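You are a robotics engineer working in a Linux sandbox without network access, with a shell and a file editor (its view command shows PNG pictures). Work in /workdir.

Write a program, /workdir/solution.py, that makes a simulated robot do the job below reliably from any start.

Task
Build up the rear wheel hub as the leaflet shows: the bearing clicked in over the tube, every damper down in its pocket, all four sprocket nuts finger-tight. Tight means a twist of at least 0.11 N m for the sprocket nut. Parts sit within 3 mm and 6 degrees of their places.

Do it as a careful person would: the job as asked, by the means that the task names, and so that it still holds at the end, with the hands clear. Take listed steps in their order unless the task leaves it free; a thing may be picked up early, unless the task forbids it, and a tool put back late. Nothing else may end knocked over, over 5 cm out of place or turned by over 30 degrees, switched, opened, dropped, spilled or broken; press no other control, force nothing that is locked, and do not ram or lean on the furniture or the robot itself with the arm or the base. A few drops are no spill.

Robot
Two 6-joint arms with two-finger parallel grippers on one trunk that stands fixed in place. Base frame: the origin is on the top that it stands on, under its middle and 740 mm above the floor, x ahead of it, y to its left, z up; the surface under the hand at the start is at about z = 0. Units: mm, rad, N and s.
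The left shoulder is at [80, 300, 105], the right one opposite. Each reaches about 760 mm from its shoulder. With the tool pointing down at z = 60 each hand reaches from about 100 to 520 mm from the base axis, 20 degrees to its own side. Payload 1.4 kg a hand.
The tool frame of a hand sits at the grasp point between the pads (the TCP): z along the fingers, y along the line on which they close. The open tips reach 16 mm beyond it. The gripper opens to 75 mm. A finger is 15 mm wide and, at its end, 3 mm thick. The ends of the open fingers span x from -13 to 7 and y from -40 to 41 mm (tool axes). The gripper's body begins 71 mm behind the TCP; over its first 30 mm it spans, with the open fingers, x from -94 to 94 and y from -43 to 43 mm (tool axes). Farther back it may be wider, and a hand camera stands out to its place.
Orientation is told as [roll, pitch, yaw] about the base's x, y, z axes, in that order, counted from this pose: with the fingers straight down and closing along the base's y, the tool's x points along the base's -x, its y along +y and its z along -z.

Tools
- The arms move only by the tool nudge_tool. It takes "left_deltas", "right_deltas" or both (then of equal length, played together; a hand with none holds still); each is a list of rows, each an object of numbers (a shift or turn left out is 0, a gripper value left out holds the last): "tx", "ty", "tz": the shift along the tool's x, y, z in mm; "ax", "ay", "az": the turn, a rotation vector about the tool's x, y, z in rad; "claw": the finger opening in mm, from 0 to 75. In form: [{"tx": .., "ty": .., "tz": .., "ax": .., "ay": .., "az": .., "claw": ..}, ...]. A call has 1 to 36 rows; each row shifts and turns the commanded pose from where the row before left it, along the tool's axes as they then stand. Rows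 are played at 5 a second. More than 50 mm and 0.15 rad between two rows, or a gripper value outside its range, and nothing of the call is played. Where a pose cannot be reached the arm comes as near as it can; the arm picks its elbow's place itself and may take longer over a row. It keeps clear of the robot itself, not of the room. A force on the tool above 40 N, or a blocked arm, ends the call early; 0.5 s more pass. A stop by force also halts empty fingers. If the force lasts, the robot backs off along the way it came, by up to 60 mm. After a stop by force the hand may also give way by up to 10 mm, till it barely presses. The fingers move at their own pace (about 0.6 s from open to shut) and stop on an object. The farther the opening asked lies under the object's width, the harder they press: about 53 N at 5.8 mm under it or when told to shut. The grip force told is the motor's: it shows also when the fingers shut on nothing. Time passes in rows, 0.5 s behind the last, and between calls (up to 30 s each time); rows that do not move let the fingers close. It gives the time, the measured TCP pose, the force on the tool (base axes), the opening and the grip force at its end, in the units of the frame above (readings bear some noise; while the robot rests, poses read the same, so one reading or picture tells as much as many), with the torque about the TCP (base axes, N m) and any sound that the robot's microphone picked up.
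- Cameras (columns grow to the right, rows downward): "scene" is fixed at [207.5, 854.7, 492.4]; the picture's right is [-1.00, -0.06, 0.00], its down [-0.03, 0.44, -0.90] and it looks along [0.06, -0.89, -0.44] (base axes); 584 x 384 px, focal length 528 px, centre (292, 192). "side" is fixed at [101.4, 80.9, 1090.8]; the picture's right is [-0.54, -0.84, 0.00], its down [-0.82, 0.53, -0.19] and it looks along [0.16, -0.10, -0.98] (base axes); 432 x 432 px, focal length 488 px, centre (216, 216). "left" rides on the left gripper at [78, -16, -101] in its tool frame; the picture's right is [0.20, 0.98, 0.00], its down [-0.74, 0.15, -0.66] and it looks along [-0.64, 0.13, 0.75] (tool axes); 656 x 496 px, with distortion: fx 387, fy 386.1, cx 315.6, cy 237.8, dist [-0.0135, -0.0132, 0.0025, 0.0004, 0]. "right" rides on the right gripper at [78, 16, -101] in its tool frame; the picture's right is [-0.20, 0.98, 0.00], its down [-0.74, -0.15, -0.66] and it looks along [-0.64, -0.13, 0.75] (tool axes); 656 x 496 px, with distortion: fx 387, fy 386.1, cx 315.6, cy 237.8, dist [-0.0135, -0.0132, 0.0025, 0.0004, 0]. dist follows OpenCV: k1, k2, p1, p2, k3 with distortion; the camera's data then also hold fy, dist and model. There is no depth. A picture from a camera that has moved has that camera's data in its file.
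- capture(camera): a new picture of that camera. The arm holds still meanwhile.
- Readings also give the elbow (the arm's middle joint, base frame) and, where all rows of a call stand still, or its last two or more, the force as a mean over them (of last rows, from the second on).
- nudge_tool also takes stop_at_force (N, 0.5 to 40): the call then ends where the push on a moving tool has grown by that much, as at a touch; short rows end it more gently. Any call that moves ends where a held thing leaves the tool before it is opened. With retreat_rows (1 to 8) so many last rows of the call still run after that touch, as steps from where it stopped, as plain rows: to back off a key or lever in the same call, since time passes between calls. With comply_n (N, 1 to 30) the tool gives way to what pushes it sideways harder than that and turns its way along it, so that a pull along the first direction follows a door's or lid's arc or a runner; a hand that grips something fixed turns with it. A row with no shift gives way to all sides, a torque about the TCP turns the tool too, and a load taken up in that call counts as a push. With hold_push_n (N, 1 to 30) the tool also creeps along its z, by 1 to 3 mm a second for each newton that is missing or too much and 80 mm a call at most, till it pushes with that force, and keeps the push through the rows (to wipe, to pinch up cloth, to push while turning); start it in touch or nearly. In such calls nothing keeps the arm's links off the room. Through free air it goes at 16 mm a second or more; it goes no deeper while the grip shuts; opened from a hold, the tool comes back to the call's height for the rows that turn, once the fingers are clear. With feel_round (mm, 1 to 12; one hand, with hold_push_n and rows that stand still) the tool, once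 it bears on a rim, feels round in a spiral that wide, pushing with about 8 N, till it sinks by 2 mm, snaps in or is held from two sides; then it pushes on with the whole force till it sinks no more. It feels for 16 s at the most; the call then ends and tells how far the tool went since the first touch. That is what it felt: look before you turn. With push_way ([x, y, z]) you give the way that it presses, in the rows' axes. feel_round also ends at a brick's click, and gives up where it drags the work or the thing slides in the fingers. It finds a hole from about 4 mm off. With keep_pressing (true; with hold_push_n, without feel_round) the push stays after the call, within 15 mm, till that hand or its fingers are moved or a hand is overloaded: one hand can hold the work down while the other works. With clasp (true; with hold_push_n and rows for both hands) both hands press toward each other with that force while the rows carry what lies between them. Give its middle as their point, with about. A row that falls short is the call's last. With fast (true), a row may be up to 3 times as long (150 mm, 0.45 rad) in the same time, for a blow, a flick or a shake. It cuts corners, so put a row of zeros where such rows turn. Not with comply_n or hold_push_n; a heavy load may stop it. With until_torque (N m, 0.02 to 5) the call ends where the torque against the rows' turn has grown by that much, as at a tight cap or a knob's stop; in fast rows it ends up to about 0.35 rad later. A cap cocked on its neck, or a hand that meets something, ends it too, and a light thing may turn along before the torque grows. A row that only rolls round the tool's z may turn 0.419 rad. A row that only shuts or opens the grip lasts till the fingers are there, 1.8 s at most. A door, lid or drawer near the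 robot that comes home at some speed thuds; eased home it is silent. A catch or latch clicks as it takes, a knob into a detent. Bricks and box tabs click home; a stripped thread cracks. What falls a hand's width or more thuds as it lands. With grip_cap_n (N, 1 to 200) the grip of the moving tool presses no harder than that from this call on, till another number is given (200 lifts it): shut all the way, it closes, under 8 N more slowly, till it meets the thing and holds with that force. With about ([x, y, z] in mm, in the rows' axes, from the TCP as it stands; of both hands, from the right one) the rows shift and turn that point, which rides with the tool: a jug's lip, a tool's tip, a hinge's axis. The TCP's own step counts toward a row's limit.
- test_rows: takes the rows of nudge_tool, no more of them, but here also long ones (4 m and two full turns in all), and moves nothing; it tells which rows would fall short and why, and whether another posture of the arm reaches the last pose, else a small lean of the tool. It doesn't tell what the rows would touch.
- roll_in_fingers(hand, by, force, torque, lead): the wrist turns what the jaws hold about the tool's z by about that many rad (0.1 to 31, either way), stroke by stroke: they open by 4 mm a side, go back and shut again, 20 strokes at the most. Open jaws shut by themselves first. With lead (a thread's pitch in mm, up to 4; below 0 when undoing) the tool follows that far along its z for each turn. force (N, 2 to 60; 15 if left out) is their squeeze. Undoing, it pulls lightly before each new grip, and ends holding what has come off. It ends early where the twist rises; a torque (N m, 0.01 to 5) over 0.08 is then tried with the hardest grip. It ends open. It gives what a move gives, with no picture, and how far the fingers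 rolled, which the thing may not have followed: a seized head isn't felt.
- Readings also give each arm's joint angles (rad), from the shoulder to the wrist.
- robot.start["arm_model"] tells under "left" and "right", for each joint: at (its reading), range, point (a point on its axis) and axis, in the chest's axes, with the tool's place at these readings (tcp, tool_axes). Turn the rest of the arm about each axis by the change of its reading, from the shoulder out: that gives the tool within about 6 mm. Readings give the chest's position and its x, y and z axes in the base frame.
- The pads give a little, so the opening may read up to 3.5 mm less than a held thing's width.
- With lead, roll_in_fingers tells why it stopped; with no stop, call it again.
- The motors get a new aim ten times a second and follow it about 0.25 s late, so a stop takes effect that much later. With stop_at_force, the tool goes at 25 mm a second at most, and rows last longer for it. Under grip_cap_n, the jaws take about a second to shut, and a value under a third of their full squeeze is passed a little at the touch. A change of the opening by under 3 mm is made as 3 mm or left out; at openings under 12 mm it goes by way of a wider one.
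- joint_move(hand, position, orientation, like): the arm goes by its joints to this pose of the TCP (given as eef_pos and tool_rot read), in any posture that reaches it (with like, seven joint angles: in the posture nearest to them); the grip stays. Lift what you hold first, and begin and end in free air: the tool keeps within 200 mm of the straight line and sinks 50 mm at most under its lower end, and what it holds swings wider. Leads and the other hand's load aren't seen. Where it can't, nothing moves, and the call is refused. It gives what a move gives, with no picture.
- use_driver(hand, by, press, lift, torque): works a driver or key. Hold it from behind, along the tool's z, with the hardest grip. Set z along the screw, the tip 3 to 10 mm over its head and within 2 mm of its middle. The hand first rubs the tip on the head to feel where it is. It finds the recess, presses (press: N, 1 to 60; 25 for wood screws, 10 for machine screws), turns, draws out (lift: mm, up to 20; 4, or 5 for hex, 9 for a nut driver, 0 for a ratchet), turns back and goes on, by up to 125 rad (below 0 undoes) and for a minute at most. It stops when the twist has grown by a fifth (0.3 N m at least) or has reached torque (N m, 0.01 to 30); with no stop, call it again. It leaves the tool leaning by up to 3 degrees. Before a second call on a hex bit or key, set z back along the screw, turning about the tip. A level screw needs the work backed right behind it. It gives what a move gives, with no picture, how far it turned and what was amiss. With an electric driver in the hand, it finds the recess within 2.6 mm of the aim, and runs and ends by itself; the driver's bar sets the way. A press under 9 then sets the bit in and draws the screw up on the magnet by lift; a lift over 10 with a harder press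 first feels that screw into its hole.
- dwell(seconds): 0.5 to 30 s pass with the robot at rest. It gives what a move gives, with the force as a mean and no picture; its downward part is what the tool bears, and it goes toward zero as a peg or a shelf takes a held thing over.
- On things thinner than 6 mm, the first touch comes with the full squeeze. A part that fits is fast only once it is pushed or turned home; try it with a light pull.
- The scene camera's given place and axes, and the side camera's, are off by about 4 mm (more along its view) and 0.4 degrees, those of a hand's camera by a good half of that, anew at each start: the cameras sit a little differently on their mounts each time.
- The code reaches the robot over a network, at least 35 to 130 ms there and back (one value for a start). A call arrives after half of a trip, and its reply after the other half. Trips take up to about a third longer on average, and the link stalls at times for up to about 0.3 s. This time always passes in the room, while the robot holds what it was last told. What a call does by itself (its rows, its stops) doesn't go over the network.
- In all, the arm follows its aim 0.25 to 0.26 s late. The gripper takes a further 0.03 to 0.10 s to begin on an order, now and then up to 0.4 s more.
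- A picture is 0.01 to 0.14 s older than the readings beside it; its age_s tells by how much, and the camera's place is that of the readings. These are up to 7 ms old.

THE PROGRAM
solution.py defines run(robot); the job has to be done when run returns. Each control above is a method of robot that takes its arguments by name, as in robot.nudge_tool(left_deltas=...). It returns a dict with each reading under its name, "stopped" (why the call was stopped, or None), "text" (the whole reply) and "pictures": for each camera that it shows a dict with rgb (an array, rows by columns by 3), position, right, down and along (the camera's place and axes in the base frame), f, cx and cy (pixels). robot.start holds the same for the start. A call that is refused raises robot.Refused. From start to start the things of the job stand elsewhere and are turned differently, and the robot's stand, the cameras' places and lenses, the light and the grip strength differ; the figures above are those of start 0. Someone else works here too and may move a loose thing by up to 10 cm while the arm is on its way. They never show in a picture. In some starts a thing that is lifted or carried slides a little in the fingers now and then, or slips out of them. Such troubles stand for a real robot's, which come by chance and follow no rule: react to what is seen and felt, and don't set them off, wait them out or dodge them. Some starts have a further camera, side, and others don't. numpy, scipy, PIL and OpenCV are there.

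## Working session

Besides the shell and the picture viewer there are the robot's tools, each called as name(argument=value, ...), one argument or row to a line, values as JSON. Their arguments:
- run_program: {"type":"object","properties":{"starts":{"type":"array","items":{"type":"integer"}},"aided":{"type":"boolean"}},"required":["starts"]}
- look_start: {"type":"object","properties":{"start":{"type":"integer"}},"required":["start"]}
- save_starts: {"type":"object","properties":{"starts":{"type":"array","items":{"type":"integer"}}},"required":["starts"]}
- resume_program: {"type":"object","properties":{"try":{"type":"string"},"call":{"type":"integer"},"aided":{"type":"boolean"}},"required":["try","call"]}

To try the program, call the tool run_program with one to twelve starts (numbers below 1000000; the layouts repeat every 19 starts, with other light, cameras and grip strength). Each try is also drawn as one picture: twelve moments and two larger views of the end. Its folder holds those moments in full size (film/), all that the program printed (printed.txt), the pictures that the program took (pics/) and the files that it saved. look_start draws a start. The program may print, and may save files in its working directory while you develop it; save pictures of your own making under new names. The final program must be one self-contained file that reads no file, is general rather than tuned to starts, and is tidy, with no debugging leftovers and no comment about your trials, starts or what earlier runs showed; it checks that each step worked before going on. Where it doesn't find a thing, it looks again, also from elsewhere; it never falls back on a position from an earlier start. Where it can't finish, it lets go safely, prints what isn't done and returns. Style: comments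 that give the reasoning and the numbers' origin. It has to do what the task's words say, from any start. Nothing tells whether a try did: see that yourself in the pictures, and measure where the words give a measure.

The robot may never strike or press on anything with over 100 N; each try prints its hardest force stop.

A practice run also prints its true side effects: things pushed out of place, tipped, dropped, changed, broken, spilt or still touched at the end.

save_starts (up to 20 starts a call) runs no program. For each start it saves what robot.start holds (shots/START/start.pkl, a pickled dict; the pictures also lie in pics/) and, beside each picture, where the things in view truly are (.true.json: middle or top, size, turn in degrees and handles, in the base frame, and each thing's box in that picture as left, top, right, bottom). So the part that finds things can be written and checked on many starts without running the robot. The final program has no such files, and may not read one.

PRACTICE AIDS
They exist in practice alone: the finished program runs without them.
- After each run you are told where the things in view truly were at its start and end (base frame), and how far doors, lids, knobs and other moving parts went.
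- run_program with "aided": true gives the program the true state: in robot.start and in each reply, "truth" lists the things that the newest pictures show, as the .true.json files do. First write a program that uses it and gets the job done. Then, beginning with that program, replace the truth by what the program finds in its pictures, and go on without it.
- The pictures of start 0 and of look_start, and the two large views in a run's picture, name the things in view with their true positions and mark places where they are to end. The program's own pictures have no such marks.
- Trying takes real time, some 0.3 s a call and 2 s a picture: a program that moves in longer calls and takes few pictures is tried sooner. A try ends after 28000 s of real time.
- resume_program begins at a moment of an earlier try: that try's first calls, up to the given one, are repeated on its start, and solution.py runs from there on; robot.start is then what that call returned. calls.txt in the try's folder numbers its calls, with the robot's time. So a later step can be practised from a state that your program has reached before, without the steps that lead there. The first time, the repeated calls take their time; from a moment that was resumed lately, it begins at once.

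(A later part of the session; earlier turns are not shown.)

```bash
cd /workdir && cat src/70_hands.py
```

```text
# ---------------------------------------------------------------- going about and looking

# Joint angles of the right arm from which its camera covers its half of the table; mirrored for the left.
SURVEY = np.array([[-0.1, -0.2, 1.76, 1.4, -0.42, 1.86], [0.12, -0.46, 1.98, 1.41, -0.45, 1.93],
                   [0.06, -0.33, 1.89, 1.41, 0.46, -1.03], [0.64, 0.39, 1.14, 1.12, 0.47, -1.77],
                   [0.71, 0.24, 1.29, 1.32, 0.45, -1.88], [0.0, -0.74, 1.97, 1.41, 0.17, -1.19],
                   [-0.35, -0.55, 2.02, 1.41, 0.46, -1.76]])
PARK = np.array([-0.35, -0.55, 1.9, 1.4, 0, 0])
LOOKOUT_RANGE = [-0.9, -0.8, 0.6, 0.8, -0.6, -1.95], [1.3, 0.9, 2.3, 1.47, 0.6, 1.95]
CELLS = np.array([[x, y, BOARD_TOP] for x in range(130, 551, 35) for y in range(-520, 521, 40)])  # the table within reach
FLEX = 0.3  # the joints give 2.2 N/mm and the links 7 N/mm: for each mm of lag that is read, the links bend by this


class Stuck(Exception):
    """The job can't be finished."""


def own(arm, q):
    return q * [-arm.side, 1, 1, 1, -arm.side, -arm.side]


def in_axes(pose, spread):
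    """The covariance in world axes of six deviations about and along a pose's own axes."""
    axes = np.kron(np.eye(2), pose[:3, :3])
    return axes @ np.diag(np.square(spread)) @ axes.T


def closeness(eyes, points):
    """From 0 to 1. A nut is plain to see from within 260 mm and 40 degrees of straight above."""
    distance = np.linalg.norm(points - eyes, axis=-1)
    return np.minimum(1, 260 / distance) ** 3 * np.minimum(1, (eyes - points)[..., 2] / distance / 0.75) ** 2


def sharpness(view, points):
    """How well a view shows each point and 20 mm around it, from 0 to 1."""
    return view.shows(points[:, None] + ring_points(20, 0, 6)).mean(1) ** 2 * closeness(place(view.pose), points)


class Eyes:
    """Knows what is where, and keeps that up to date."""

    def __init__(self, robot):
        self.room, self.arms = Room(), [Arm(robot, "right"), Arm(robot, "left")]
        self.samples = {}  # a view of each arm with its fingers open
        self.lost = []  # things that weren't where they were expected
        self.ghosts = []  # parts that seemed to be there from afar, and weren't from near

    # ---- going about

    def travel(self, arm, goal, opening=None):
        for other in self.arms:
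            if other is not arm:
                self.park(other)
        self.go(arm, goal, opening)

    def go(self, arm, goal, opening=None):
        arm.bias = np.zeros(3)
        for corners in islice(self.room.routes(arm, goal, max(arm.opening, opening or 0)), 8):
            path = np.vstack([arm.goal, arm.filled(corners), goal])
            arm.trim = np.zeros(6)
            if arm.can_play(path):
                arm.play(path, None if opening is None else {max(0, len(path) - 4): opening})
                return arm.find_command()
        arm.barred.append(goal)
        raise Trouble("the %s hand has no clear way" % arm.name)

    def park(self, arm):
        if np.abs(arm.goal - own(arm, PARK)).max() > 0.05:
            self.go(arm, own(arm, PARK))

    # ---- finding things

    def survey(self, wanted):
        """Calibrates both arms, and finds everything. Until then the hands stay over 150 mm up."""
        room, views = self.room, []
        for arm in self.arms:
            arm.play(arm.filled([own(arm, PARK)]), {0: OPEN})
        for swing in (0.0, 0.12, -0.12):
            for arm in self.arms:
                for q in own(arm, SURVEY + [swing, 0, 0, 0, 0, 0]):
                    arm.play(arm.filled([q]))
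                    views.append(arm.look())
                arm.play(arm.filled([own(arm, PARK)]))
                arm.fingers, self.samples[arm] = find_fingers(arm, [view.picture for view in views[-len(SURVEY):]]), views[-1]
            landmarks = calibrate(Calibration(self.arms), views)
            if len(landmarks) == 4:
                break
        else:
            raise Stuck("the board, the hub, the carrier and the sprocket aren't all to be seen")
        room.furnish(landmarks)
        room.things += find_leaflet([view.behind(room.besides(room.board, room.mat)) for view in views], room.board)
        wanted = [kind for kind in wanted if kind in RESTS]
        room.things += find_parts(views, views, room.board, room.mat, room.besides(), wanted)
        note([(thing.kind.name, thing.middle.round(), int(tilt_of(thing.pose) / DEG)) for thing in room.things])
        self.seek(list((Counter(wanted) - Counter(thing.kind for thing in room.things)).elements()), views=views)

    def look_out(self, points, need, screens):
        """Takes a free hand to where its camera shows the most of the points that need a look."""
        options = []
        for arm in (arm for arm in self.arms if not arm.held):
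            q = own(arm, self.room.chance.uniform(*LOOKOUT_RANGE, (5000, 6)))
            tools = arm.tool_at(q)
            # 105 mm clears what else lies about the table.
            q = q[(tools[:, 2, 3] > 105) & (tools[:, 2, 3] < 240) & (tools[:, 2, 2] < -0.65) & (tools[:, 0, 3] > 120)]
            cameras = arm.camera_at(q)
            x, y, z = np.moveaxis(apply(inverse(cameras), points), -1, 0)
            merit = ((np.abs(x) < 0.65 * z) & (np.abs(y + 0.2 * z) < 0.3 * z)) * closeness(place(cameras)[:, None], points) @ need
            q = q[np.argsort(-merit)[:60]]
            for joints in q[self.room.clearance(arm, q, OPEN) > 25][:20]:
                options.append((sharpness(self.samples[arm].taken_from(joints).behind(screens), points) @ need, arm, joints))
        for _, arm, joints in sorted(options, key=lambda option: -option[0])[:6]:
            try:
                self.travel(arm, joints, OPEN)
                return arm.look()
            except Trouble:
                if arm.reply["stopped"]:
                    raise
        raise Trouble("there is no place to look from")

    def look_at(self, point):
        """A view of a point on the assembly, from where a hand is if that will do."""
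        for arm in self.arms:
            view = self.samples[arm].taken_from(arm.joints).behind([])
            if arm.opening > 70 and view.framed(view.pixels(point[None]))[0] and np.linalg.norm(place(view.pose) - point) < 250:
                return arm.look()
        return self.look_out(point[None], np.ones(1), self.room.besides(*self.room.assembly))

    def seek(self, wanted, near=None, views=()):
        """Looks from ever new places until a thing of each wanted kind is found, first around a point."""
        room, wanted, views = self.room, list(wanted), list(views)
        need = np.ones(len(CELLS)) if near is None else 0.02 + np.exp(-(np.linalg.norm((CELLS - near)[:, :2], axis=1) / 110) ** 2)
        base_lost = room.base.kind in wanted
        for view in views if wanted else []:
            need *= 1 - 0.8 * sharpness(view.behind(room.besides()), CELLS)
        for look in range(22):
            if not wanted:
                break
            known = room.besides(*(room.assembly if base_lost else []))
            view = self.look_out(CELLS, need, known).behind(known)
            views.append(view)
            need *= 1 - 0.85 * sharpness(view, CELLS)
            levels = [room.base.level] if base_lost else [BOARD_TOP, FEET[SPROCKET], 0.0]
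            found = [big_thing_in(view, kind, levels) for kind in wanted if kind not in RESTS]
            # One miss from near may be the near view's fault; two at one place aren't, unless the part is nowhere else.
            ghosts = [ghost for ghost in self.ghosts if sum(np.linalg.norm(ghost.middle - other.middle) < 12 for other in self.ghosts) > 1]
            ghosts = ghosts if look < 8 else []
            small = [kind for kind in wanted if kind in RESTS]
            found += find_parts([view], views[-6:], room.board, room.mat, known + ghosts, small, True) if small else []
            note("  seek", [kind.name for kind in wanted], view.arm.name, place(view.pose).round(), [(one.kind.name, one.middle.round(), int(tilt_of(one.pose) / DEG)) for one in found if one])
            note("view", view, *[one for one in found if one])
            for thing in filter(None, found):
                wanted.remove(thing.kind)
                if thing.kind is room.base.kind:
                    room.move_assembly(aligned(thing.kind, thing.pose, room.base.pose))
                else:
                    room.things.append(thing)

    def lose(self, thing, why):
        """Marks a thing to be sought, and gives the step up for now."""
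        self.lost.append(thing)
        if thing is not self.room.base:
            self.room.things.remove(thing)
        raise Trouble("the %s %s" % (thing.kind.name, why))

    # ---- seeing from near

    def heed_board(self, view, point):
        """Shifts the arm's model to suit the board's edge near a point. A finger may have a millimetre to spare there."""
        board = self.room.board
        edges = BOARD_RIM[::3][np.linalg.norm(apply(board.pose, BOARD_RIM[::3, :3]) - point, axis=1) < 90]
        if abs(beyond_board(board, point)) < 40 and len(edges):
            shape = Shape([edges])
            start = slid(shape, board.pose, view.behind(self.room.besides()), 14, 1.5)[1]
            fit = Fit(shape, start, [view], [1e-4, 1e-4, 1e-4, 3, 3, 0.05], (5, 3, 2), board.pose)
            if fit.share > 0.5 and fit.count > 12:
                view.arm.bias = view.arm.bias + place(board.pose) - place(fit.pose)
            note("  board", round(fit.share, 2), round(fit.count), view.arm.bias)

    def see_part(self, part, view):
        """Brings a loose part's pose up to date."""
        kind, shape, board = part.kind, part.kind.shape, self.room.board
        self.heed_board(view, part.middle)
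        view.behind(self.room.besides(part))
        if kind in RESTS:
            seen = polished([part], [view], board)
            if not seen or seen.contrast < 0.66:
                # Some sides of a part show few edges, so what was seen from other sides isn't given up lightly.
                other = polished(sightings_at(view, part.middle, [kind], board, True)[:2], [view], board)
                note("   other", seen and (round(seen.score), round(seen.contrast, 2)), other and (round(other.score), round(other.contrast, 2), int(tilt_of(other.pose) / DEG)))
                seen = other if not seen or other and other.score > 1.3 * max(seen.score, 0) + 10 else seen
            note("  see", kind.name, seen and (round(seen.score), round(seen.contrast, 2), seen.flat, difference(seen.pose, part.pose) * [57, 57, 57, 1, 1, 1], "z", seen.pose[2, 3]))
            note("view", view, seen or part)
            if not seen or seen.contrast < 0.46 or not looks_like(kind, seen.pose, view):
                self.ghosts.append(part)
                self.lose(part, "isn't where it was")
            part.pose, part.flat = seen.pose, seen.flat
        else:
            expected, give = (levelled(part.pose, part.level), 0.003) if part.flat else (part.pose, 0.05)
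            fit = Fit(shape, slid(shape, part.pose, view, 14, 1.5)[1], [view], [give, give, 0.05, 5, 5, 1.5], (4, 3, 2, 2), expected)
            note("  see", kind.name, fit.share, fit.count, difference(fit.pose, part.pose) * [57, 57, 57, 1, 1, 1])
            note("view", view, Thing(kind, fit.pose))
            if fit.share < 0.55:
                self.lose(part, "isn't where it was")
            part.pose = fit.pose

    def see_held(self, plan, view, doubt=0.6):
        """Brings the pose of the part in the fingers up to date. It may have tipped about the pads, or slid.

        doubt: 1 just after the grasp, and less later, or the picture's bias in distance would add up.
        """
        arm, part, shape = plan.arm, plan.part, plan.part.kind.shape
        view.behind(self.room.assembly)

        def fitted(tips, reach, spread):
            poses = [view.tool @ about(plan.grip.pad, turn(Y, tip * DEG)) @ arm.hold for tip in tips]
            starts = [slid(shape, pose, view, reach, reach / 16 + 0.5, level=False)[1] for pose in poses]
            return likeliest(shape, starts, view, in_axes(view.tool, spread), poses)

        fit = fitted([0], 8, [0.02, 0.05, 0.05, 2 * doubt, 0.55, 0.7 * doubt])
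        if fit.contrast < 0.62 or fit.share < 0.5:
            wide = fitted([0, -5, 5, -10, 10, -17, 17, -26, 26], 24, [0.05, 0.08, 0.1, 3, 1, 2.5])
            note("  wide", round(fit.share, 2), round(fit.score), round(fit.contrast, 2), "->", round(wide.share, 2), round(wide.score), round(wide.contrast, 2))
            # Over a seat a false fit can borrow the seat's edges, but it finds no larger share of the part's.
            if wide.score > 1.2 * fit.score + 10 and wide.share > fit.share + 0.08 and wide.contrast > min(0.6, fit.contrast + 0.15):
                fit = wide
        note("  held", part.kind.name, round(fit.share, 2), round(fit.score), round(fit.contrast, 2), difference(inverse(view.tool) @ fit.pose, arm.hold) * [57, 57, 57, 1, 1, 1], arm.opening)
        note("view", view, Thing(part.kind, fit.pose))
        if fit.contrast < (0.35 if shape.dark else 0.42):
            raise Trouble("the %s doesn't show in the fingers" % part.kind.name)
        part.pose, arm.hold = fit.pose, rigid(inverse(view.tool) @ fit.pose)

    def fit_base(self, view, flex=0.0):
        """Where the base shows. flex: how far the arm is bent up by a touch, which its readings don't tell."""
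        room, base = self.room, self.room.base
        view.behind(room.besides(*room.assembly[:room.assembly.index(base) + 1]))
        expected = shift(z=-flex) @ levelled(base.pose, base.level)
        give, shape, last = 0.003 + 0.008 * abs(flex), base.kind.shape, shift(z=-flex) @ base.pose
        # A carrier in the fingers hides nearly all of the hub; what little shows can't tell that it has gone.
        plain = len(view.edges_of(shape, last)) > 24
        for reach in (8, 24) if plain else (2,):
            start = slid(shape, last, view, reach, reach / 16 + 0.5)[1]
            fit = Fit(shape, start, [view], [give, give, 0.03, 3, 3, 0.7 + abs(flex)], (4, 3, 2, 2), expected)
            note("  base", base.kind.name, round(fit.share, 2), round(fit.count), difference(fit.pose, levelled(base.pose, base.level)) * [57, 57, 57, 1, 1, 1])
            note("view", view, Thing(base.kind, fit.pose))
            if fit.share > 0.5 and fit.count > 4:
                return fit.pose
        if plain:
            self.lose(base, "isn't where it was")
        return last

    def see_base(self, view):
        self.room.move_assembly(self.fit_base(view))

    def see_seated(self, plan):
        """Finds a part in its seat: how far above home it stands, and its tilt. Both are None if it doesn't show."""
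        part, seat, shape = plan.part, plan.seat, plan.part.kind.shape
        view = self.look_at(apply(self.room.base.pose @ plan.end, part.kind.middle * [1, 1, 0]))
        self.see_base(view)
        view.behind(self.room.besides(part))
        home = self.room.base.pose @ shift(z=-seat.depth) @ plan.end
        fit = likeliest(shape, list(shift(z=np.arange(0, seat.depth + 1, 2.5)) @ home), view, [0.02, 0.02, 0.03, 0.6, 0.6, 2])
        if fit.contrast < 0.6 or fit.share < 0.55:
            middle = apply(home, part.kind.middle)
            cocked = [slid(shape, shift(z=high) @ about(middle, turn(axis, tilt * DEG)) @ home, view, 8, 1.5)[1]
                      for high in (0.3 * seat.depth, 0.7 * seat.depth) for tilt in (8, 18) for axis in ring_points(1, 0, 8)]
            free = likeliest(shape, cocked, view, [0.1, 0.1, 0.05, 2, 2, 3])
            note("  cocked?", round(fit.share, 2), round(fit.score), round(fit.contrast, 2), "->", round(free.share, 2), round(free.score), round(free.contrast, 2))
            fit = free if free.score > 1.3 * fit.score + 15 else fit
        high, tilt = (apply(fit.pose, part.kind.middle) - apply(home, part.kind.middle))[2], tilt_of(inverse(home) @ fit.pose)
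        note("  seated", part.kind.name, round(fit.share, 2), round(fit.score), round(fit.contrast, 2), "high", float(high), "tilt", float(tilt / DEG), difference(fit.pose, home)[3:5])
        note("view", view, Thing(part.kind, fit.pose))
        if fit.contrast < 0.5:
            return None, None
        part.pose = fit.pose
        return high, tilt

    def nut_depth(self, plan, guess):
        """How far a nut has gone down its stud, or None. On the stud's axis the picture tells it to 0.2 mm."""
        view = plan.arm.look()
        self.see_base(view)
        mouth = self.room.base.pose @ plan.end
        poses = [mouth @ shift(z=-guess - more) @ turn(Z, yaw * DEG) for more in (-2, -0.7, 0.7, 2) for yaw in (0, 20, 40)]
        fit = likeliest(NUT.shape, poses, view.behind([]), [0.01, 0.01, 0.2, 0.2, 0.2, 1.5])
        depth = place(mouth)[2] - place(fit.pose)[2]
        note("  nut depth", float(depth), "guess", float(guess), round(fit.share, 2), round(fit.contrast, 2), plan.arm.opening, plan.arm.twist)
        note("view", view, Thing(NUT, fit.pose))
        return depth if fit.contrast > 0.56 else None
```

```bash
cd /workdir && cat src/80_job.py
```

```text
# ---------------------------------------------------------------- the job

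ORDER = [TUBE, BEARING] + 4 * [DAMPER] + [CARRIER, SPROCKET] + 4 * [NUT] + [COLLAR]  # as the leaflet numbers them
PITCH = 1.25  # of the M8 studs
NUT_CLEAR, NUT_LIGHT = 23.0, 10.5  # openings: 4 mm off its corners, and some 20 N on its flats


class Job(Eyes):
    def __init__(self, robot):
        super().__init__(robot)
        self.planner, self.to_do, self.plan = Planner(self.room, self.arms), list(ORDER), None

    def build(self):
        self.survey(ORDER)
        note("save", self, "survey")
        self.go_on()

    def go_on(self):
        while self.to_do:
            self.mount(self.to_do[0])
            self.to_do.pop(0)
            note("save", self, "left%d" % len(self.to_do))

    def mount(self, kind):
        """Gets one part from the table into its place. After a trouble it goes on from wherever the part then is."""
        self.plan, troubled, failures = None, False, 0
        self.planner.failures, self.planner.daring = Counter(), 0.0
        for arm in self.arms:
            arm.barred = []
        for _ in range(16):
            try:
                if troubled:
                    self.recover()
                troubled = False
                if not (self.plan and (self.plan.arm.held or self.plan.part in self.room.assembly)):
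                    self.plan, failures = self.choose(kind), 0
                    self.take(self.plan)
                if self.plan.arm.held:
                    self.plan = self.onward(self.plan, failures > 2)
                    if not self.plan.seats:
                        self.put_down(self.plan)
                        continue
                    (self.start_nut if kind is NUT else self.insert)(self.plan)
                (self.screw if kind is NUT else self.secure)(self.plan)
                return
            except Trouble as trouble:
                note("TROUBLE", trouble)
                troubled, failures = True, failures + 1
                if self.plan:
                    self.planner.failures[self.plan.arm, self.plan.grip] += 1
        raise Stuck("the %s won't get into its place" % kind.name)

    def recover(self):
        """Gets the hands clear, finds out whether they still hold anything, and seeks what was lost."""
        for arm in self.arms:
            if np.abs(arm.goal - own(arm, PARK)).max() < 0.05 and not arm.held:
                continue
            if arm.held in self.room.assembly:
                # A nut that has been turned on its stud would take the carrier along.
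                self.let_go(arm, NUT_CLEAR)
            elif arm.held:
                arm.set_claw(0)
                if arm.opening < 0.55 * self.plan.grip.width:
                    arm.held.pose = arm.tool @ arm.hold
                    self.lost.append(arm.held)
                    self.room.things.remove(arm.held)
                    arm.held = None
            elif arm.reply[arm.name + "_gripper_force"] > 5:
                arm.set_claw(arm.opening + 10)
            arm.back_off(shift(z=25) @ arm.wanted if arm.held else arm.wanted @ shift(z=-25))
        while self.lost:
            self.seek([self.lost[-1].kind], self.lost[-1].middle)
            self.lost.pop()

    def give_up(self):
        """Puts down what a hand holds."""
        try:
            self.lost.clear()
            self.recover()
            if self.plan and self.plan.arm.held:
                self.put_down(self.onward(self.plan, True))
        except Trouble as trouble:
            print("could not put the part down:", trouble)

    def finish(self):
        for arm in self.arms:
            try:
                self.park(arm)
            except Trouble as trouble:
                print("could not park:", trouble)

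    # ---- choosing

    def choose(self, kind):
        room = self.room
        if not room.loose(kind):
            self.seek([kind])
        if not room.loose(kind):
            # It may have been taken for a part of another kind.
            room.things, self.ghosts = room.besides(*room.loose(*RESTS)), []
            self.seek([one for one in self.to_do if one in RESTS or one is kind])
        if not room.loose(kind):
            raise Stuck("no %s is to be found" % kind.name)
        plan = cheapest(filter(None, (self.planner.direct(part) for part in room.loose(kind))))
        # Beyond this cost a plan is at a joint's limit or within 2 mm of something.
        if not plan or plan.cost > 11:
            plan = cheapest(filter(None, [plan] + [self.planner.relayed(part) for part in room.loose(kind)]))
        if not plan:
            part = room.loose(kind)[0]
            if self.planner.daring > 2:
                self.ghosts.append(part)
                self.lose(part, "can't be reached")
            # The arm is soft, and a finger that grazes something by 2 mm slides past it.
            self.planner.daring += 0.7
            self.see_part(part, self.look_out(part.middle[None], np.ones(1), room.besides(part)))
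            raise Trouble("the %s lies awkwardly" % kind.name)
        note("PLAN", kind.name, plan.part.middle.round(), int(tilt_of(plan.part.pose) / DEG), plan.arm.name, "lean", round(plan.grip.lean / DEG), "cost", float(plan.cost), plan.seats, apply(plan.end, kind.middle).round())
        return plan

    def onward(self, plan, anew):
        """The plan for the part as the fingers really hold it. anew: it is to be put down and taken again."""
        arm, part, grip = plan.arm, plan.part, plan.grip
        held = plan.ending(0.0, plan.origin, False)  # back where it came from, unless there is a better place
        held.grip = grip.as_held(arm.hold)
        cost, mouth = self.planner.seating(arm, held.grip, part) if plan.seats and not anew else (np.inf, None)
        if np.isfinite(cost):
            plan = held.ending(cost, mouth, True)
        else:
            self.planner.failures[arm, grip] += plan.seats
            plan = self.planner.putting(part, [held]) or held
        plan.grip = grip
        note("  onward", plan.seats, float(cost), apply(plan.end, part.kind.middle).round(), int(tilt_of(plan.end) / DEG))
        return plan

    # ---- taking and putting down

    def take(self, plan):
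        arm, grip, part = plan.arm, plan.grip, plan.part
        part.pose = part.pose @ plan.symmetry
        for _ in range(3):
            tool = part.pose @ grip.tool
            hover = arm.joints_for(tool @ shift(z=-HOVER))
            self.travel(arm, hover, OPEN if self.room.clearance(arm, hover, OPEN) > 5 else grip.opening)
            self.see_part(part, arm.look())
            # Each look moves the part by up to a millimetre, which mustn't undo a tight plan.
            if not np.isfinite(self.planner.taking(arm, grip, part.pose[None], part, 1.2)[0]):
                raise Trouble("the %s lies otherwise than it seemed" % part.kind.name)
            change = difference(part.pose @ grip.tool, tool)
            if np.linalg.norm(change[:3]) < 15 * DEG and np.linalg.norm(change[3:]) < 10:
                break
        tool = part.pose @ grip.tool
        path = arm.line(tool @ shift(z=-HOVER / 2))
        arm.play(np.vstack([path, path[-1], path[-1]]), {0: grip.opening})
        arm.settle()
        arm.glide(tool, 5.0)
        arm.settle()
        hold, plan.origin = inverse(arm.tool) @ part.pose, part.pose
        arm.set_claw(0)
        note("  took", part.kind.name, arm.opening, difference(arm.tool, tool) * [57, 57, 57, 1, 1, 1])
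        if arm.opening < 3:
            self.ghosts.append(part)
            self.lose(part, "wasn't between the fingers")
        # The pads give by up to 3.5 mm; a nut held by its corners is 2 mm wider.
        if not -5 < arm.opening - grip.width < 3:
            raise Trouble("the fingers didn't close on the %s as they should" % part.kind.name)
        # Closing centres the part between the fingers.
        arm.held, arm.hold = part, shift(y=place(inverse(grip.tool))[1] - place(hold)[1]) @ hold
        for each in self.arms:
            each.heard_click = False
        arm.back_off(shift(z=10) @ tool @ shift(z=12 - HOVER))
        self.see_held(plan, arm.look(), 1.0)

    def let_go(self, arm, opening):
        arm.held.pose, arm.held = arm.tool @ arm.hold, None
        arm.set_claw(opening)

    def put_down(self, plan):
        arm, part = plan.arm, plan.part
        tool = plan.end @ inverse(arm.hold)
        self.travel(arm, arm.joints_for(shift(z=25) @ tool))
        arm.glide(shift(z=9) @ tool, 8.0)
        arm.take_up_lag()
        # Heights are known to about 2 mm here, and the arm is soft.
        arm.glide(shift(z=-2.5) @ tool, 4.0)
        self.let_go(arm, plan.grip.opening)
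        level = apply(plan.end, part.kind.points)[:, 2].min()
        attitude = turn(Z, yaw_of(plan.end)) if tilt_of(plan.end) < 50 * DEG else turn(rotvec(plan.end))
        part.pose = set_on(part.kind, attitude, *apply(plan.end, part.kind.middle)[:2], level)
        part.flat, part.level = True, part.pose[2, 3]
        arm.back_off(tool @ shift(z=-HOVER))

    # ---- getting a part into its seat

    def tool_over(self, plan, height):
        """The tool's pose that holds the part so high over its mouth."""
        return self.room.base.pose @ shift(z=height) @ plan.end @ inverse(plan.arm.hold)

    def approach(self, plan):
        """Brings the held part to 3 mm over its mouth, by pictures that show both."""
        arm = plan.arm
        self.travel(arm, lifted(arm.joints_for(self.tool_over(plan, OVER_MOUTH)), 0.05))
        for heights in ([OVER_MOUTH, 3.0], None):
            view = arm.look()
            self.see_held(plan, view)
            self.see_base(view)
            arm.take_up_lag()
            if heights:
                arm.play(np.vstack([arm.line(self.tool_over(plan, heights[0])), arm.joints_for(self.tool_over(plan, heights[1]))]))
        note("  trim", arm.trim[3:])

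    def peck(self, arm, last, aim, depth):
        """Lifts the part off the last aim, if any, and lowers it to depth below a new one."""
        rise = [] if last is None else [arm.line(shift(z=7) @ last, 5.0), arm.joints_for(shift(z=7) @ aim)]
        arm.play(np.vstack(rise + [arm.joints_for(shift(z=np.r_[3, 3, np.linspace(0.5, -depth, 4)]) @ aim)]))

    def offset(self, plan, view):
        """The step from the mouth to the held part's foot, while that may be touching."""
        foot = shift(*plan.part.kind.middle[:2])
        base = self.fit_base(view, FLEX * plan.arm.lag)
        return difference(view.tool @ plan.arm.hold @ foot, base @ plan.end @ foot)

    def standing(self, plan, least):
        """That step, from a new picture. least: how deep a part must seem to be to count as having entered."""
        arm, kind, view = plan.arm, plan.part.kind, plan.arm.look()
        self.see_held(plan, view)
        step = self.offset(plan, view)
        if arm.lag > 2 and kind in (TUBE, BEARING, COLLAR, NUT) and -step[5] < min(least, 8):
            # The picture tells a small part's distance to 2 mm only. But one that is held up stands on the mouth or its chamfer.
            note("   by ray", step[5])
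            step[3:] += arm.raise_hold(np.clip(step[5], 0 if kind is NUT else -0.7, 0) - step[5])
        note("   stands", step * [57, 57, 57, 1, 1, 1], "lag", float(arm.lag), arm.reply[arm.name + "_contact_force"])
        if tilt_of(inverse(self.room.base.pose @ plan.end) @ arm.wanted @ arm.hold) > 4.5 * DEG:
            raise Trouble("the %s has tipped in the fingers" % kind.name)
        return step

    def turn_held(self, arm, angles, sink=0.0):
        """Turns the held part about its upright middle line, as far as the joints allow."""
        axis = apply(arm.wanted @ arm.hold, arm.held.kind.middle)
        path = arm.joints_for(shift(z=-sink) @ about(axis, turn(Z, angles)) @ arm.wanted)
        able = joint_room(path) > 0.02
        arm.play(path[able] if able.any() else arm.goal[None])

    def corrected(self, plan, aim, step):
        """The next aim. A fifth of the miss is left, since part of it is chance."""
        kind = plan.part.kind
        yaw = -0.7 * step[2] if kind in (DAMPER, CARRIER, SPROCKET) else 0.0
        rise = self.tool_over(plan, 0)[2, 3] - aim[2, 3]
        return shift(*-0.8 * step[3:5], rise) @ about(apply(aim @ plan.arm.hold, kind.middle), turn(Z, yaw)) @ aim

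    def insert(self, plan):
        """Each move ends up to a millimetre off, more than most seats allow. So it pecks, looks and corrects."""
        arm, seat = plan.arm, plan.seat
        twist = seat.twist * np.array([1, 2, 3, 2, 1, 0, -1, -2, -3, -2, -1, 0]) / 3
        self.approach(plan)
        last, aim = None, self.tool_over(plan, 0)
        for _ in range(8):
            for stage, (depth, least) in enumerate(seat.stages):
                if stage:
                    arm.glide(shift(z=-depth) @ aim, 3.0)
                else:
                    self.peck(arm, last, aim, depth)
                step = self.standing(plan, least)
                if -step[5] < least and np.linalg.norm(step[3:5]) < 2.2:
                    # Turned to and fro on a rim, a part rolls toward the hole's middle.
                    self.turn_held(arm, twist)
                    step = self.standing(plan, least)
                if -step[5] < least:
                    break
            else:
                self.room.assembly.append(plan.part)
                self.let_go(arm, plan.grip.width + 7)
                self.withdraw(arm, seat.entry + OVER_MOUTH)
                return
            last, aim = aim, self.corrected(plan, aim, step)
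        raise Trouble("the %s doesn't go in" % plan.part.kind.name)

    def withdraw(self, arm, height):
        arm.back_off(shift(z=height) @ arm.wanted)
        arm.play(arm.filled([lifted(arm.goal, 0.08)] * 3), {0: OPEN})

    # ---- getting it home

    def secure(self, plan):
        """Makes sure that the part has gone home."""
        plan.part.pose = self.room.base.pose @ shift(z=-plan.seat.depth) @ plan.end
        # Black parts, and the tube deep in its bore, show too badly in their seats.
        (self.secure_by_feel if plan.part.kind in (TUBE, DAMPER, COLLAR) else self.secure_by_sight)(plan)
        self.take_as_home(plan)

    def secure_by_feel(self, plan):
        high = plan.seat.depth - plan.seat.enough
        for beyond in (8, 12, 15):
            high = self.press(plan, high, beyond)
            if high < -5:
                self.room.assembly.remove(plan.part)
                self.lose(plan.part, "isn't in its seat")
            if high < 1.8:
                return
        raise Stuck("the %s is stuck short of its place" % plan.part.kind.name)

    def secure_by_sight(self, plan):
        part, felt = plan.part, None
        for presses in range(3):
            high, tilt = self.see_seated(plan)
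            if part.kind is BEARING:
                # Before its click it stands 2.2 mm high, so without the sound the picture must be clear about it.
                clicked = any(arm.heard_click for arm in self.arms)
                home = clicked and (high or 0) < 2.5 or presses > 0 and high is not None and high < 0.6
            else:
                home = high is not None and high < 1.8 and tilt < 3.5 * DEG or felt is not None and abs(felt) < 1.8
            if home:
                return
            if presses == 2 or high is not None and tilt > 7 * DEG:
                break
            felt = self.press(plan, plan.seat.depth - plan.seat.enough if high is None else high, 21 if part.kind is BEARING else 8)
        self.room.assembly.remove(part)
        part.flat = False
        raise Trouble("the %s is stuck short of its place" % part.kind.name)

    def take_as_home(self, plan):
        room, part, below = self.room, plan.part, self.room.base
        part.pose = below.pose @ shift(z=-plan.seat.depth) @ plan.end
        if part.kind is CARRIER:
            room.base, part.level = part, below.level + place(plan.end)[2] - plan.seat.depth
        elif part.kind is SPROCKET:
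            room.things.remove(part)
            room.assembly.remove(part)
            below.kind = WHEEL

    def press(self, plan, high, beyond):
        """Pushes on a part's top with the fingertips. Returns how far above home they find it.

        high: how far above home it may stand. beyond: by how many mm the command may pass the tips; each adds 1.7 N.
        """
        way = self.planner.pressing(plan)
        if not way:
            raise Trouble("the %s can't be pressed" % plan.part.kind.name)
        arm, tool, over = way.arm, way.end @ way.grip.tool, max(high, 0) + 6
        self.planner.failures[arm, way.grip] += 1
        self.travel(arm, lifted(arm.joints_for(shift(z=over) @ self.room.base.pose @ tool), 0.04), way.grip.opening)
        arm.glide(shift(z=over) @ self.room.base.pose @ tool, 6.0)
        self.see_base(arm.look())
        arm.take_up_lag()
        aim = self.room.base.pose @ tool
        arm.play(arm.joints_for(shift(z=[over, over]) @ aim))
        depth = min(beyond, 12) - max(high, 0)
        while True:
            arm.glide(shift(z=-depth) @ aim, 3.0)
            note("  press", float(depth), float(arm.lag), arm.reply[arm.name + "_contact_force"], arm.heard_click)
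            if arm.heard_click or depth > beyond - 1 or arm.lag > beyond:
                break
            depth = min(depth + (3 if arm.lag > 4 else 8), beyond)
        view = arm.look()
        # The tips touch some 0.8 mm before their outline does.
        high = place(view.tool)[2] - place(self.fit_base(view, FLEX * arm.lag) @ tool)[2] - 0.8
        note("  felt", float(high), way.arm.name, round(way.grip.lean / DEG))
        self.withdraw(arm, depth + over)
        return high

    # ---- the nuts

    def start_nut(self, plan):
        """Stands the nut on its stud, where it drops by 4 mm if it is well centred, and starts its thread."""
        arm, seat = plan.arm, plan.seat
        self.approach(plan)
        last, aim = None, self.tool_over(plan, 0)
        for _ in range(14):
            self.peck(arm, last, aim, seat.entry)
            step = self.standing(plan, seat.enough)
            if -step[5] > seat.enough or np.linalg.norm(step[3:5]) < 1.5:
                if self.thread_takes(plan):
                    return self.let_go(arm, NUT_CLEAR)
                # So it stood on top of the stud, however deep it seemed.
                step[3:] += arm.raise_hold(-step[5])
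            last, aim = aim, self.corrected(plan, aim, step)
        raise Trouble("the nut doesn't take the thread")

    def thread_takes(self, plan):
        """Turns the nut under a push of some 8 N, and tells whether it then stays down under a pull of 12 N."""
        arm = plan.arm
        self.room.assembly.append(plan.part)
        self.turn_held(arm, -np.arange(1, 16) * 7 * DEG, np.clip(5 - arm.lag, 0, 3))
        before = self.offset(plan, arm.look())
        note("   turned", before[3:], "lag", float(arm.lag))
        arm.glide(shift(z=arm.lag + 7.5) @ arm.wanted, 4.0)
        after = self.offset(plan, arm.look())
        note("   pulled", after[3:], "lag", float(arm.lag))
        # The arm's give and friction take 3 mm of the pull's 7.5; a nut in its thread rises by about 1.
        if after[5] - before[5] < 2.4 and after[5] < -1.5:
            arm.glide(shift(z=-5.5) @ arm.wanted, 4.0)
            return True
        self.room.assembly.remove(plan.part)
        return False

    def screw(self, plan):
        """Runs the nut down in strokes, fast while it is well above the sprocket, and tightens it."""
        arm, grip, seat, nut = plan.arm, plan.grip, plan.seat, plan.part
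        depth = np.clip(place(self.room.base.pose @ plan.end)[2] - place(nut.pose)[2], 2.5, seat.depth)
        onto = self.room.base.pose @ shift(z=-depth) @ plan.end @ grip.tool
        if np.linalg.norm(place(onto) - place(arm.wanted)) > 14:
            self.travel(arm, lifted(arm.joints_for(shift(z=16) @ onto), 0.03), NUT_CLEAR + 3)
            depth = self.nut_depth(plan, depth)
            if depth is None:
                self.room.assembly.remove(nut)
                self.lose(nut, "has come off its stud")
            onto = self.room.base.pose @ shift(z=-depth) @ plan.end @ grip.tool
            arm.glide(shift(z=14) @ onto)
            arm.settle()
            arm.glide(onto, 4.0)
        arm.trim, free, gain = np.zeros(6), 0.04, 0.0
        for _ in range(22):
            seen = self.nut_depth(plan, depth + gain)
            stalled = gain > 0 and seen is not None and seen - depth < 0.3 * gain
            depth = depth + gain if seen is None else seen
            nut.pose = self.room.base.pose @ shift(z=-depth) @ plan.end
            here = nut.pose @ turn(Z, yaw_of(inverse(nut.pose) @ arm.wanted @ inverse(grip.tool)))
            able = able_turns(arm, grip, here, (0, -1), 0.035)
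            back, fore = (np.cumprod(way).sum() * TURN_STEPS[1] for way in (able[:0:-1], able[1:]))
            if back + fore < 45 * DEG:
                raise Trouble("there is no room to turn the nut")
            # A light grip that meets the seat slips over the nut's corners; only a full one can tighten it.
            fast = depth < seat.depth - 0.7 and not stalled

            def turned(angles, lead, sink=0.0):
                return arm.joints_for(here @ shift(z=-sink - lead * (angles + back) / (2 * np.pi)) @ turn(Z, -angles) @ grip.tool)

            backs = np.linspace(0, -back, int(back / 0.4) + 2)[1:]
            # Two rows pass before the fingers close, since the hand swings some millimetres wide and comes to rest late.
            arm.play(np.vstack([arm.goal, turned(np.r_[backs, [-back] * 3], 0)]), {0: NUT_CLEAR, len(backs) + 3: NUT_LIGHT * fast}, fast=True)
            if arm.opening < (NUT_LIGHT + 0.6 if fast else 7):
                raise Trouble("the fingers have missed the nut")
            fores = np.linspace(-back, fore, int((back + fore) / (0.4 if fast else 0.12)) + 2)[1:]
            options = {"fast": True, "until_torque": 0.3} if fast else {"until_torque": 0.15}
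            gain = PITCH * (back + fore) / (2 * np.pi)
            # One that stays at the top of its stud hasn't found the thread, and gets a push.
            if arm.play(turned(np.r_[fores, fore], PITCH, 4.0 * (stalled and depth < 7)), **options):
                free = np.clip(arm.twist, 0.02, 0.07) if fast else free
                note("  stroke", round(back / DEG), round(fore / DEG), fast, arm.opening, arm.twist)
            elif self.tighten(plan, free):
                depth = self.nut_depth(plan, seat.depth - 1)
                arm.set_claw(NUT_CLEAR)
                if depth is not None and depth < seat.depth - 1.5:
                    raise Trouble("the nut jams on its stud")
                nut.pose = self.room.base.pose @ shift(z=-seat.depth) @ plan.end
                return self.withdraw(arm, 16)
        raise Trouble("the nut doesn't come tight")

    def tighten(self, plan, free):
        """Goes on in small steps, and tells whether the nut is tight. free: the twist that is read while it spins.

        The task asks for 0.11 N m. The wheel starts to turn along on its mat at about 0.3 N m.
        """
        arm, start, opening = plan.arm, self.fit_base(plan.arm.look()), plan.arm.opening
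        for _ in range(7):
            axis = place(arm.wanted @ inverse(plan.grip.tool))
            path = arm.joints_for(about(axis, turn(Z, [-0.06, -0.06])) @ arm.wanted)
            if joint_room(path).min() < 0.0:
                return False
            arm.play(path)
            twist, along = arm.twist - free, -yaw_of(inverse(start) @ self.fit_base(arm.look()))
            note("  tighten", arm.twist, "free", free, "along", float(along / DEG), arm.opening)
            # A nut that forces the full grip apart, or drags the wheel round, won't take much more.
            if twist > 0.22 or twist > 0.14 and (arm.opening > opening + 0.6 or along > 3 * DEG):
                return True
            if along > 6 * DEG:
                break
        return False


def run(robot):
    job = Job(robot)
    try:
        job.build()
    except (Stuck, Trouble) as trouble:
        job.give_up()
        print("stopped: %s. Not done: %s." % (trouble, ", ".join(kind.name for kind in job.to_do)))
    job.finish()
```

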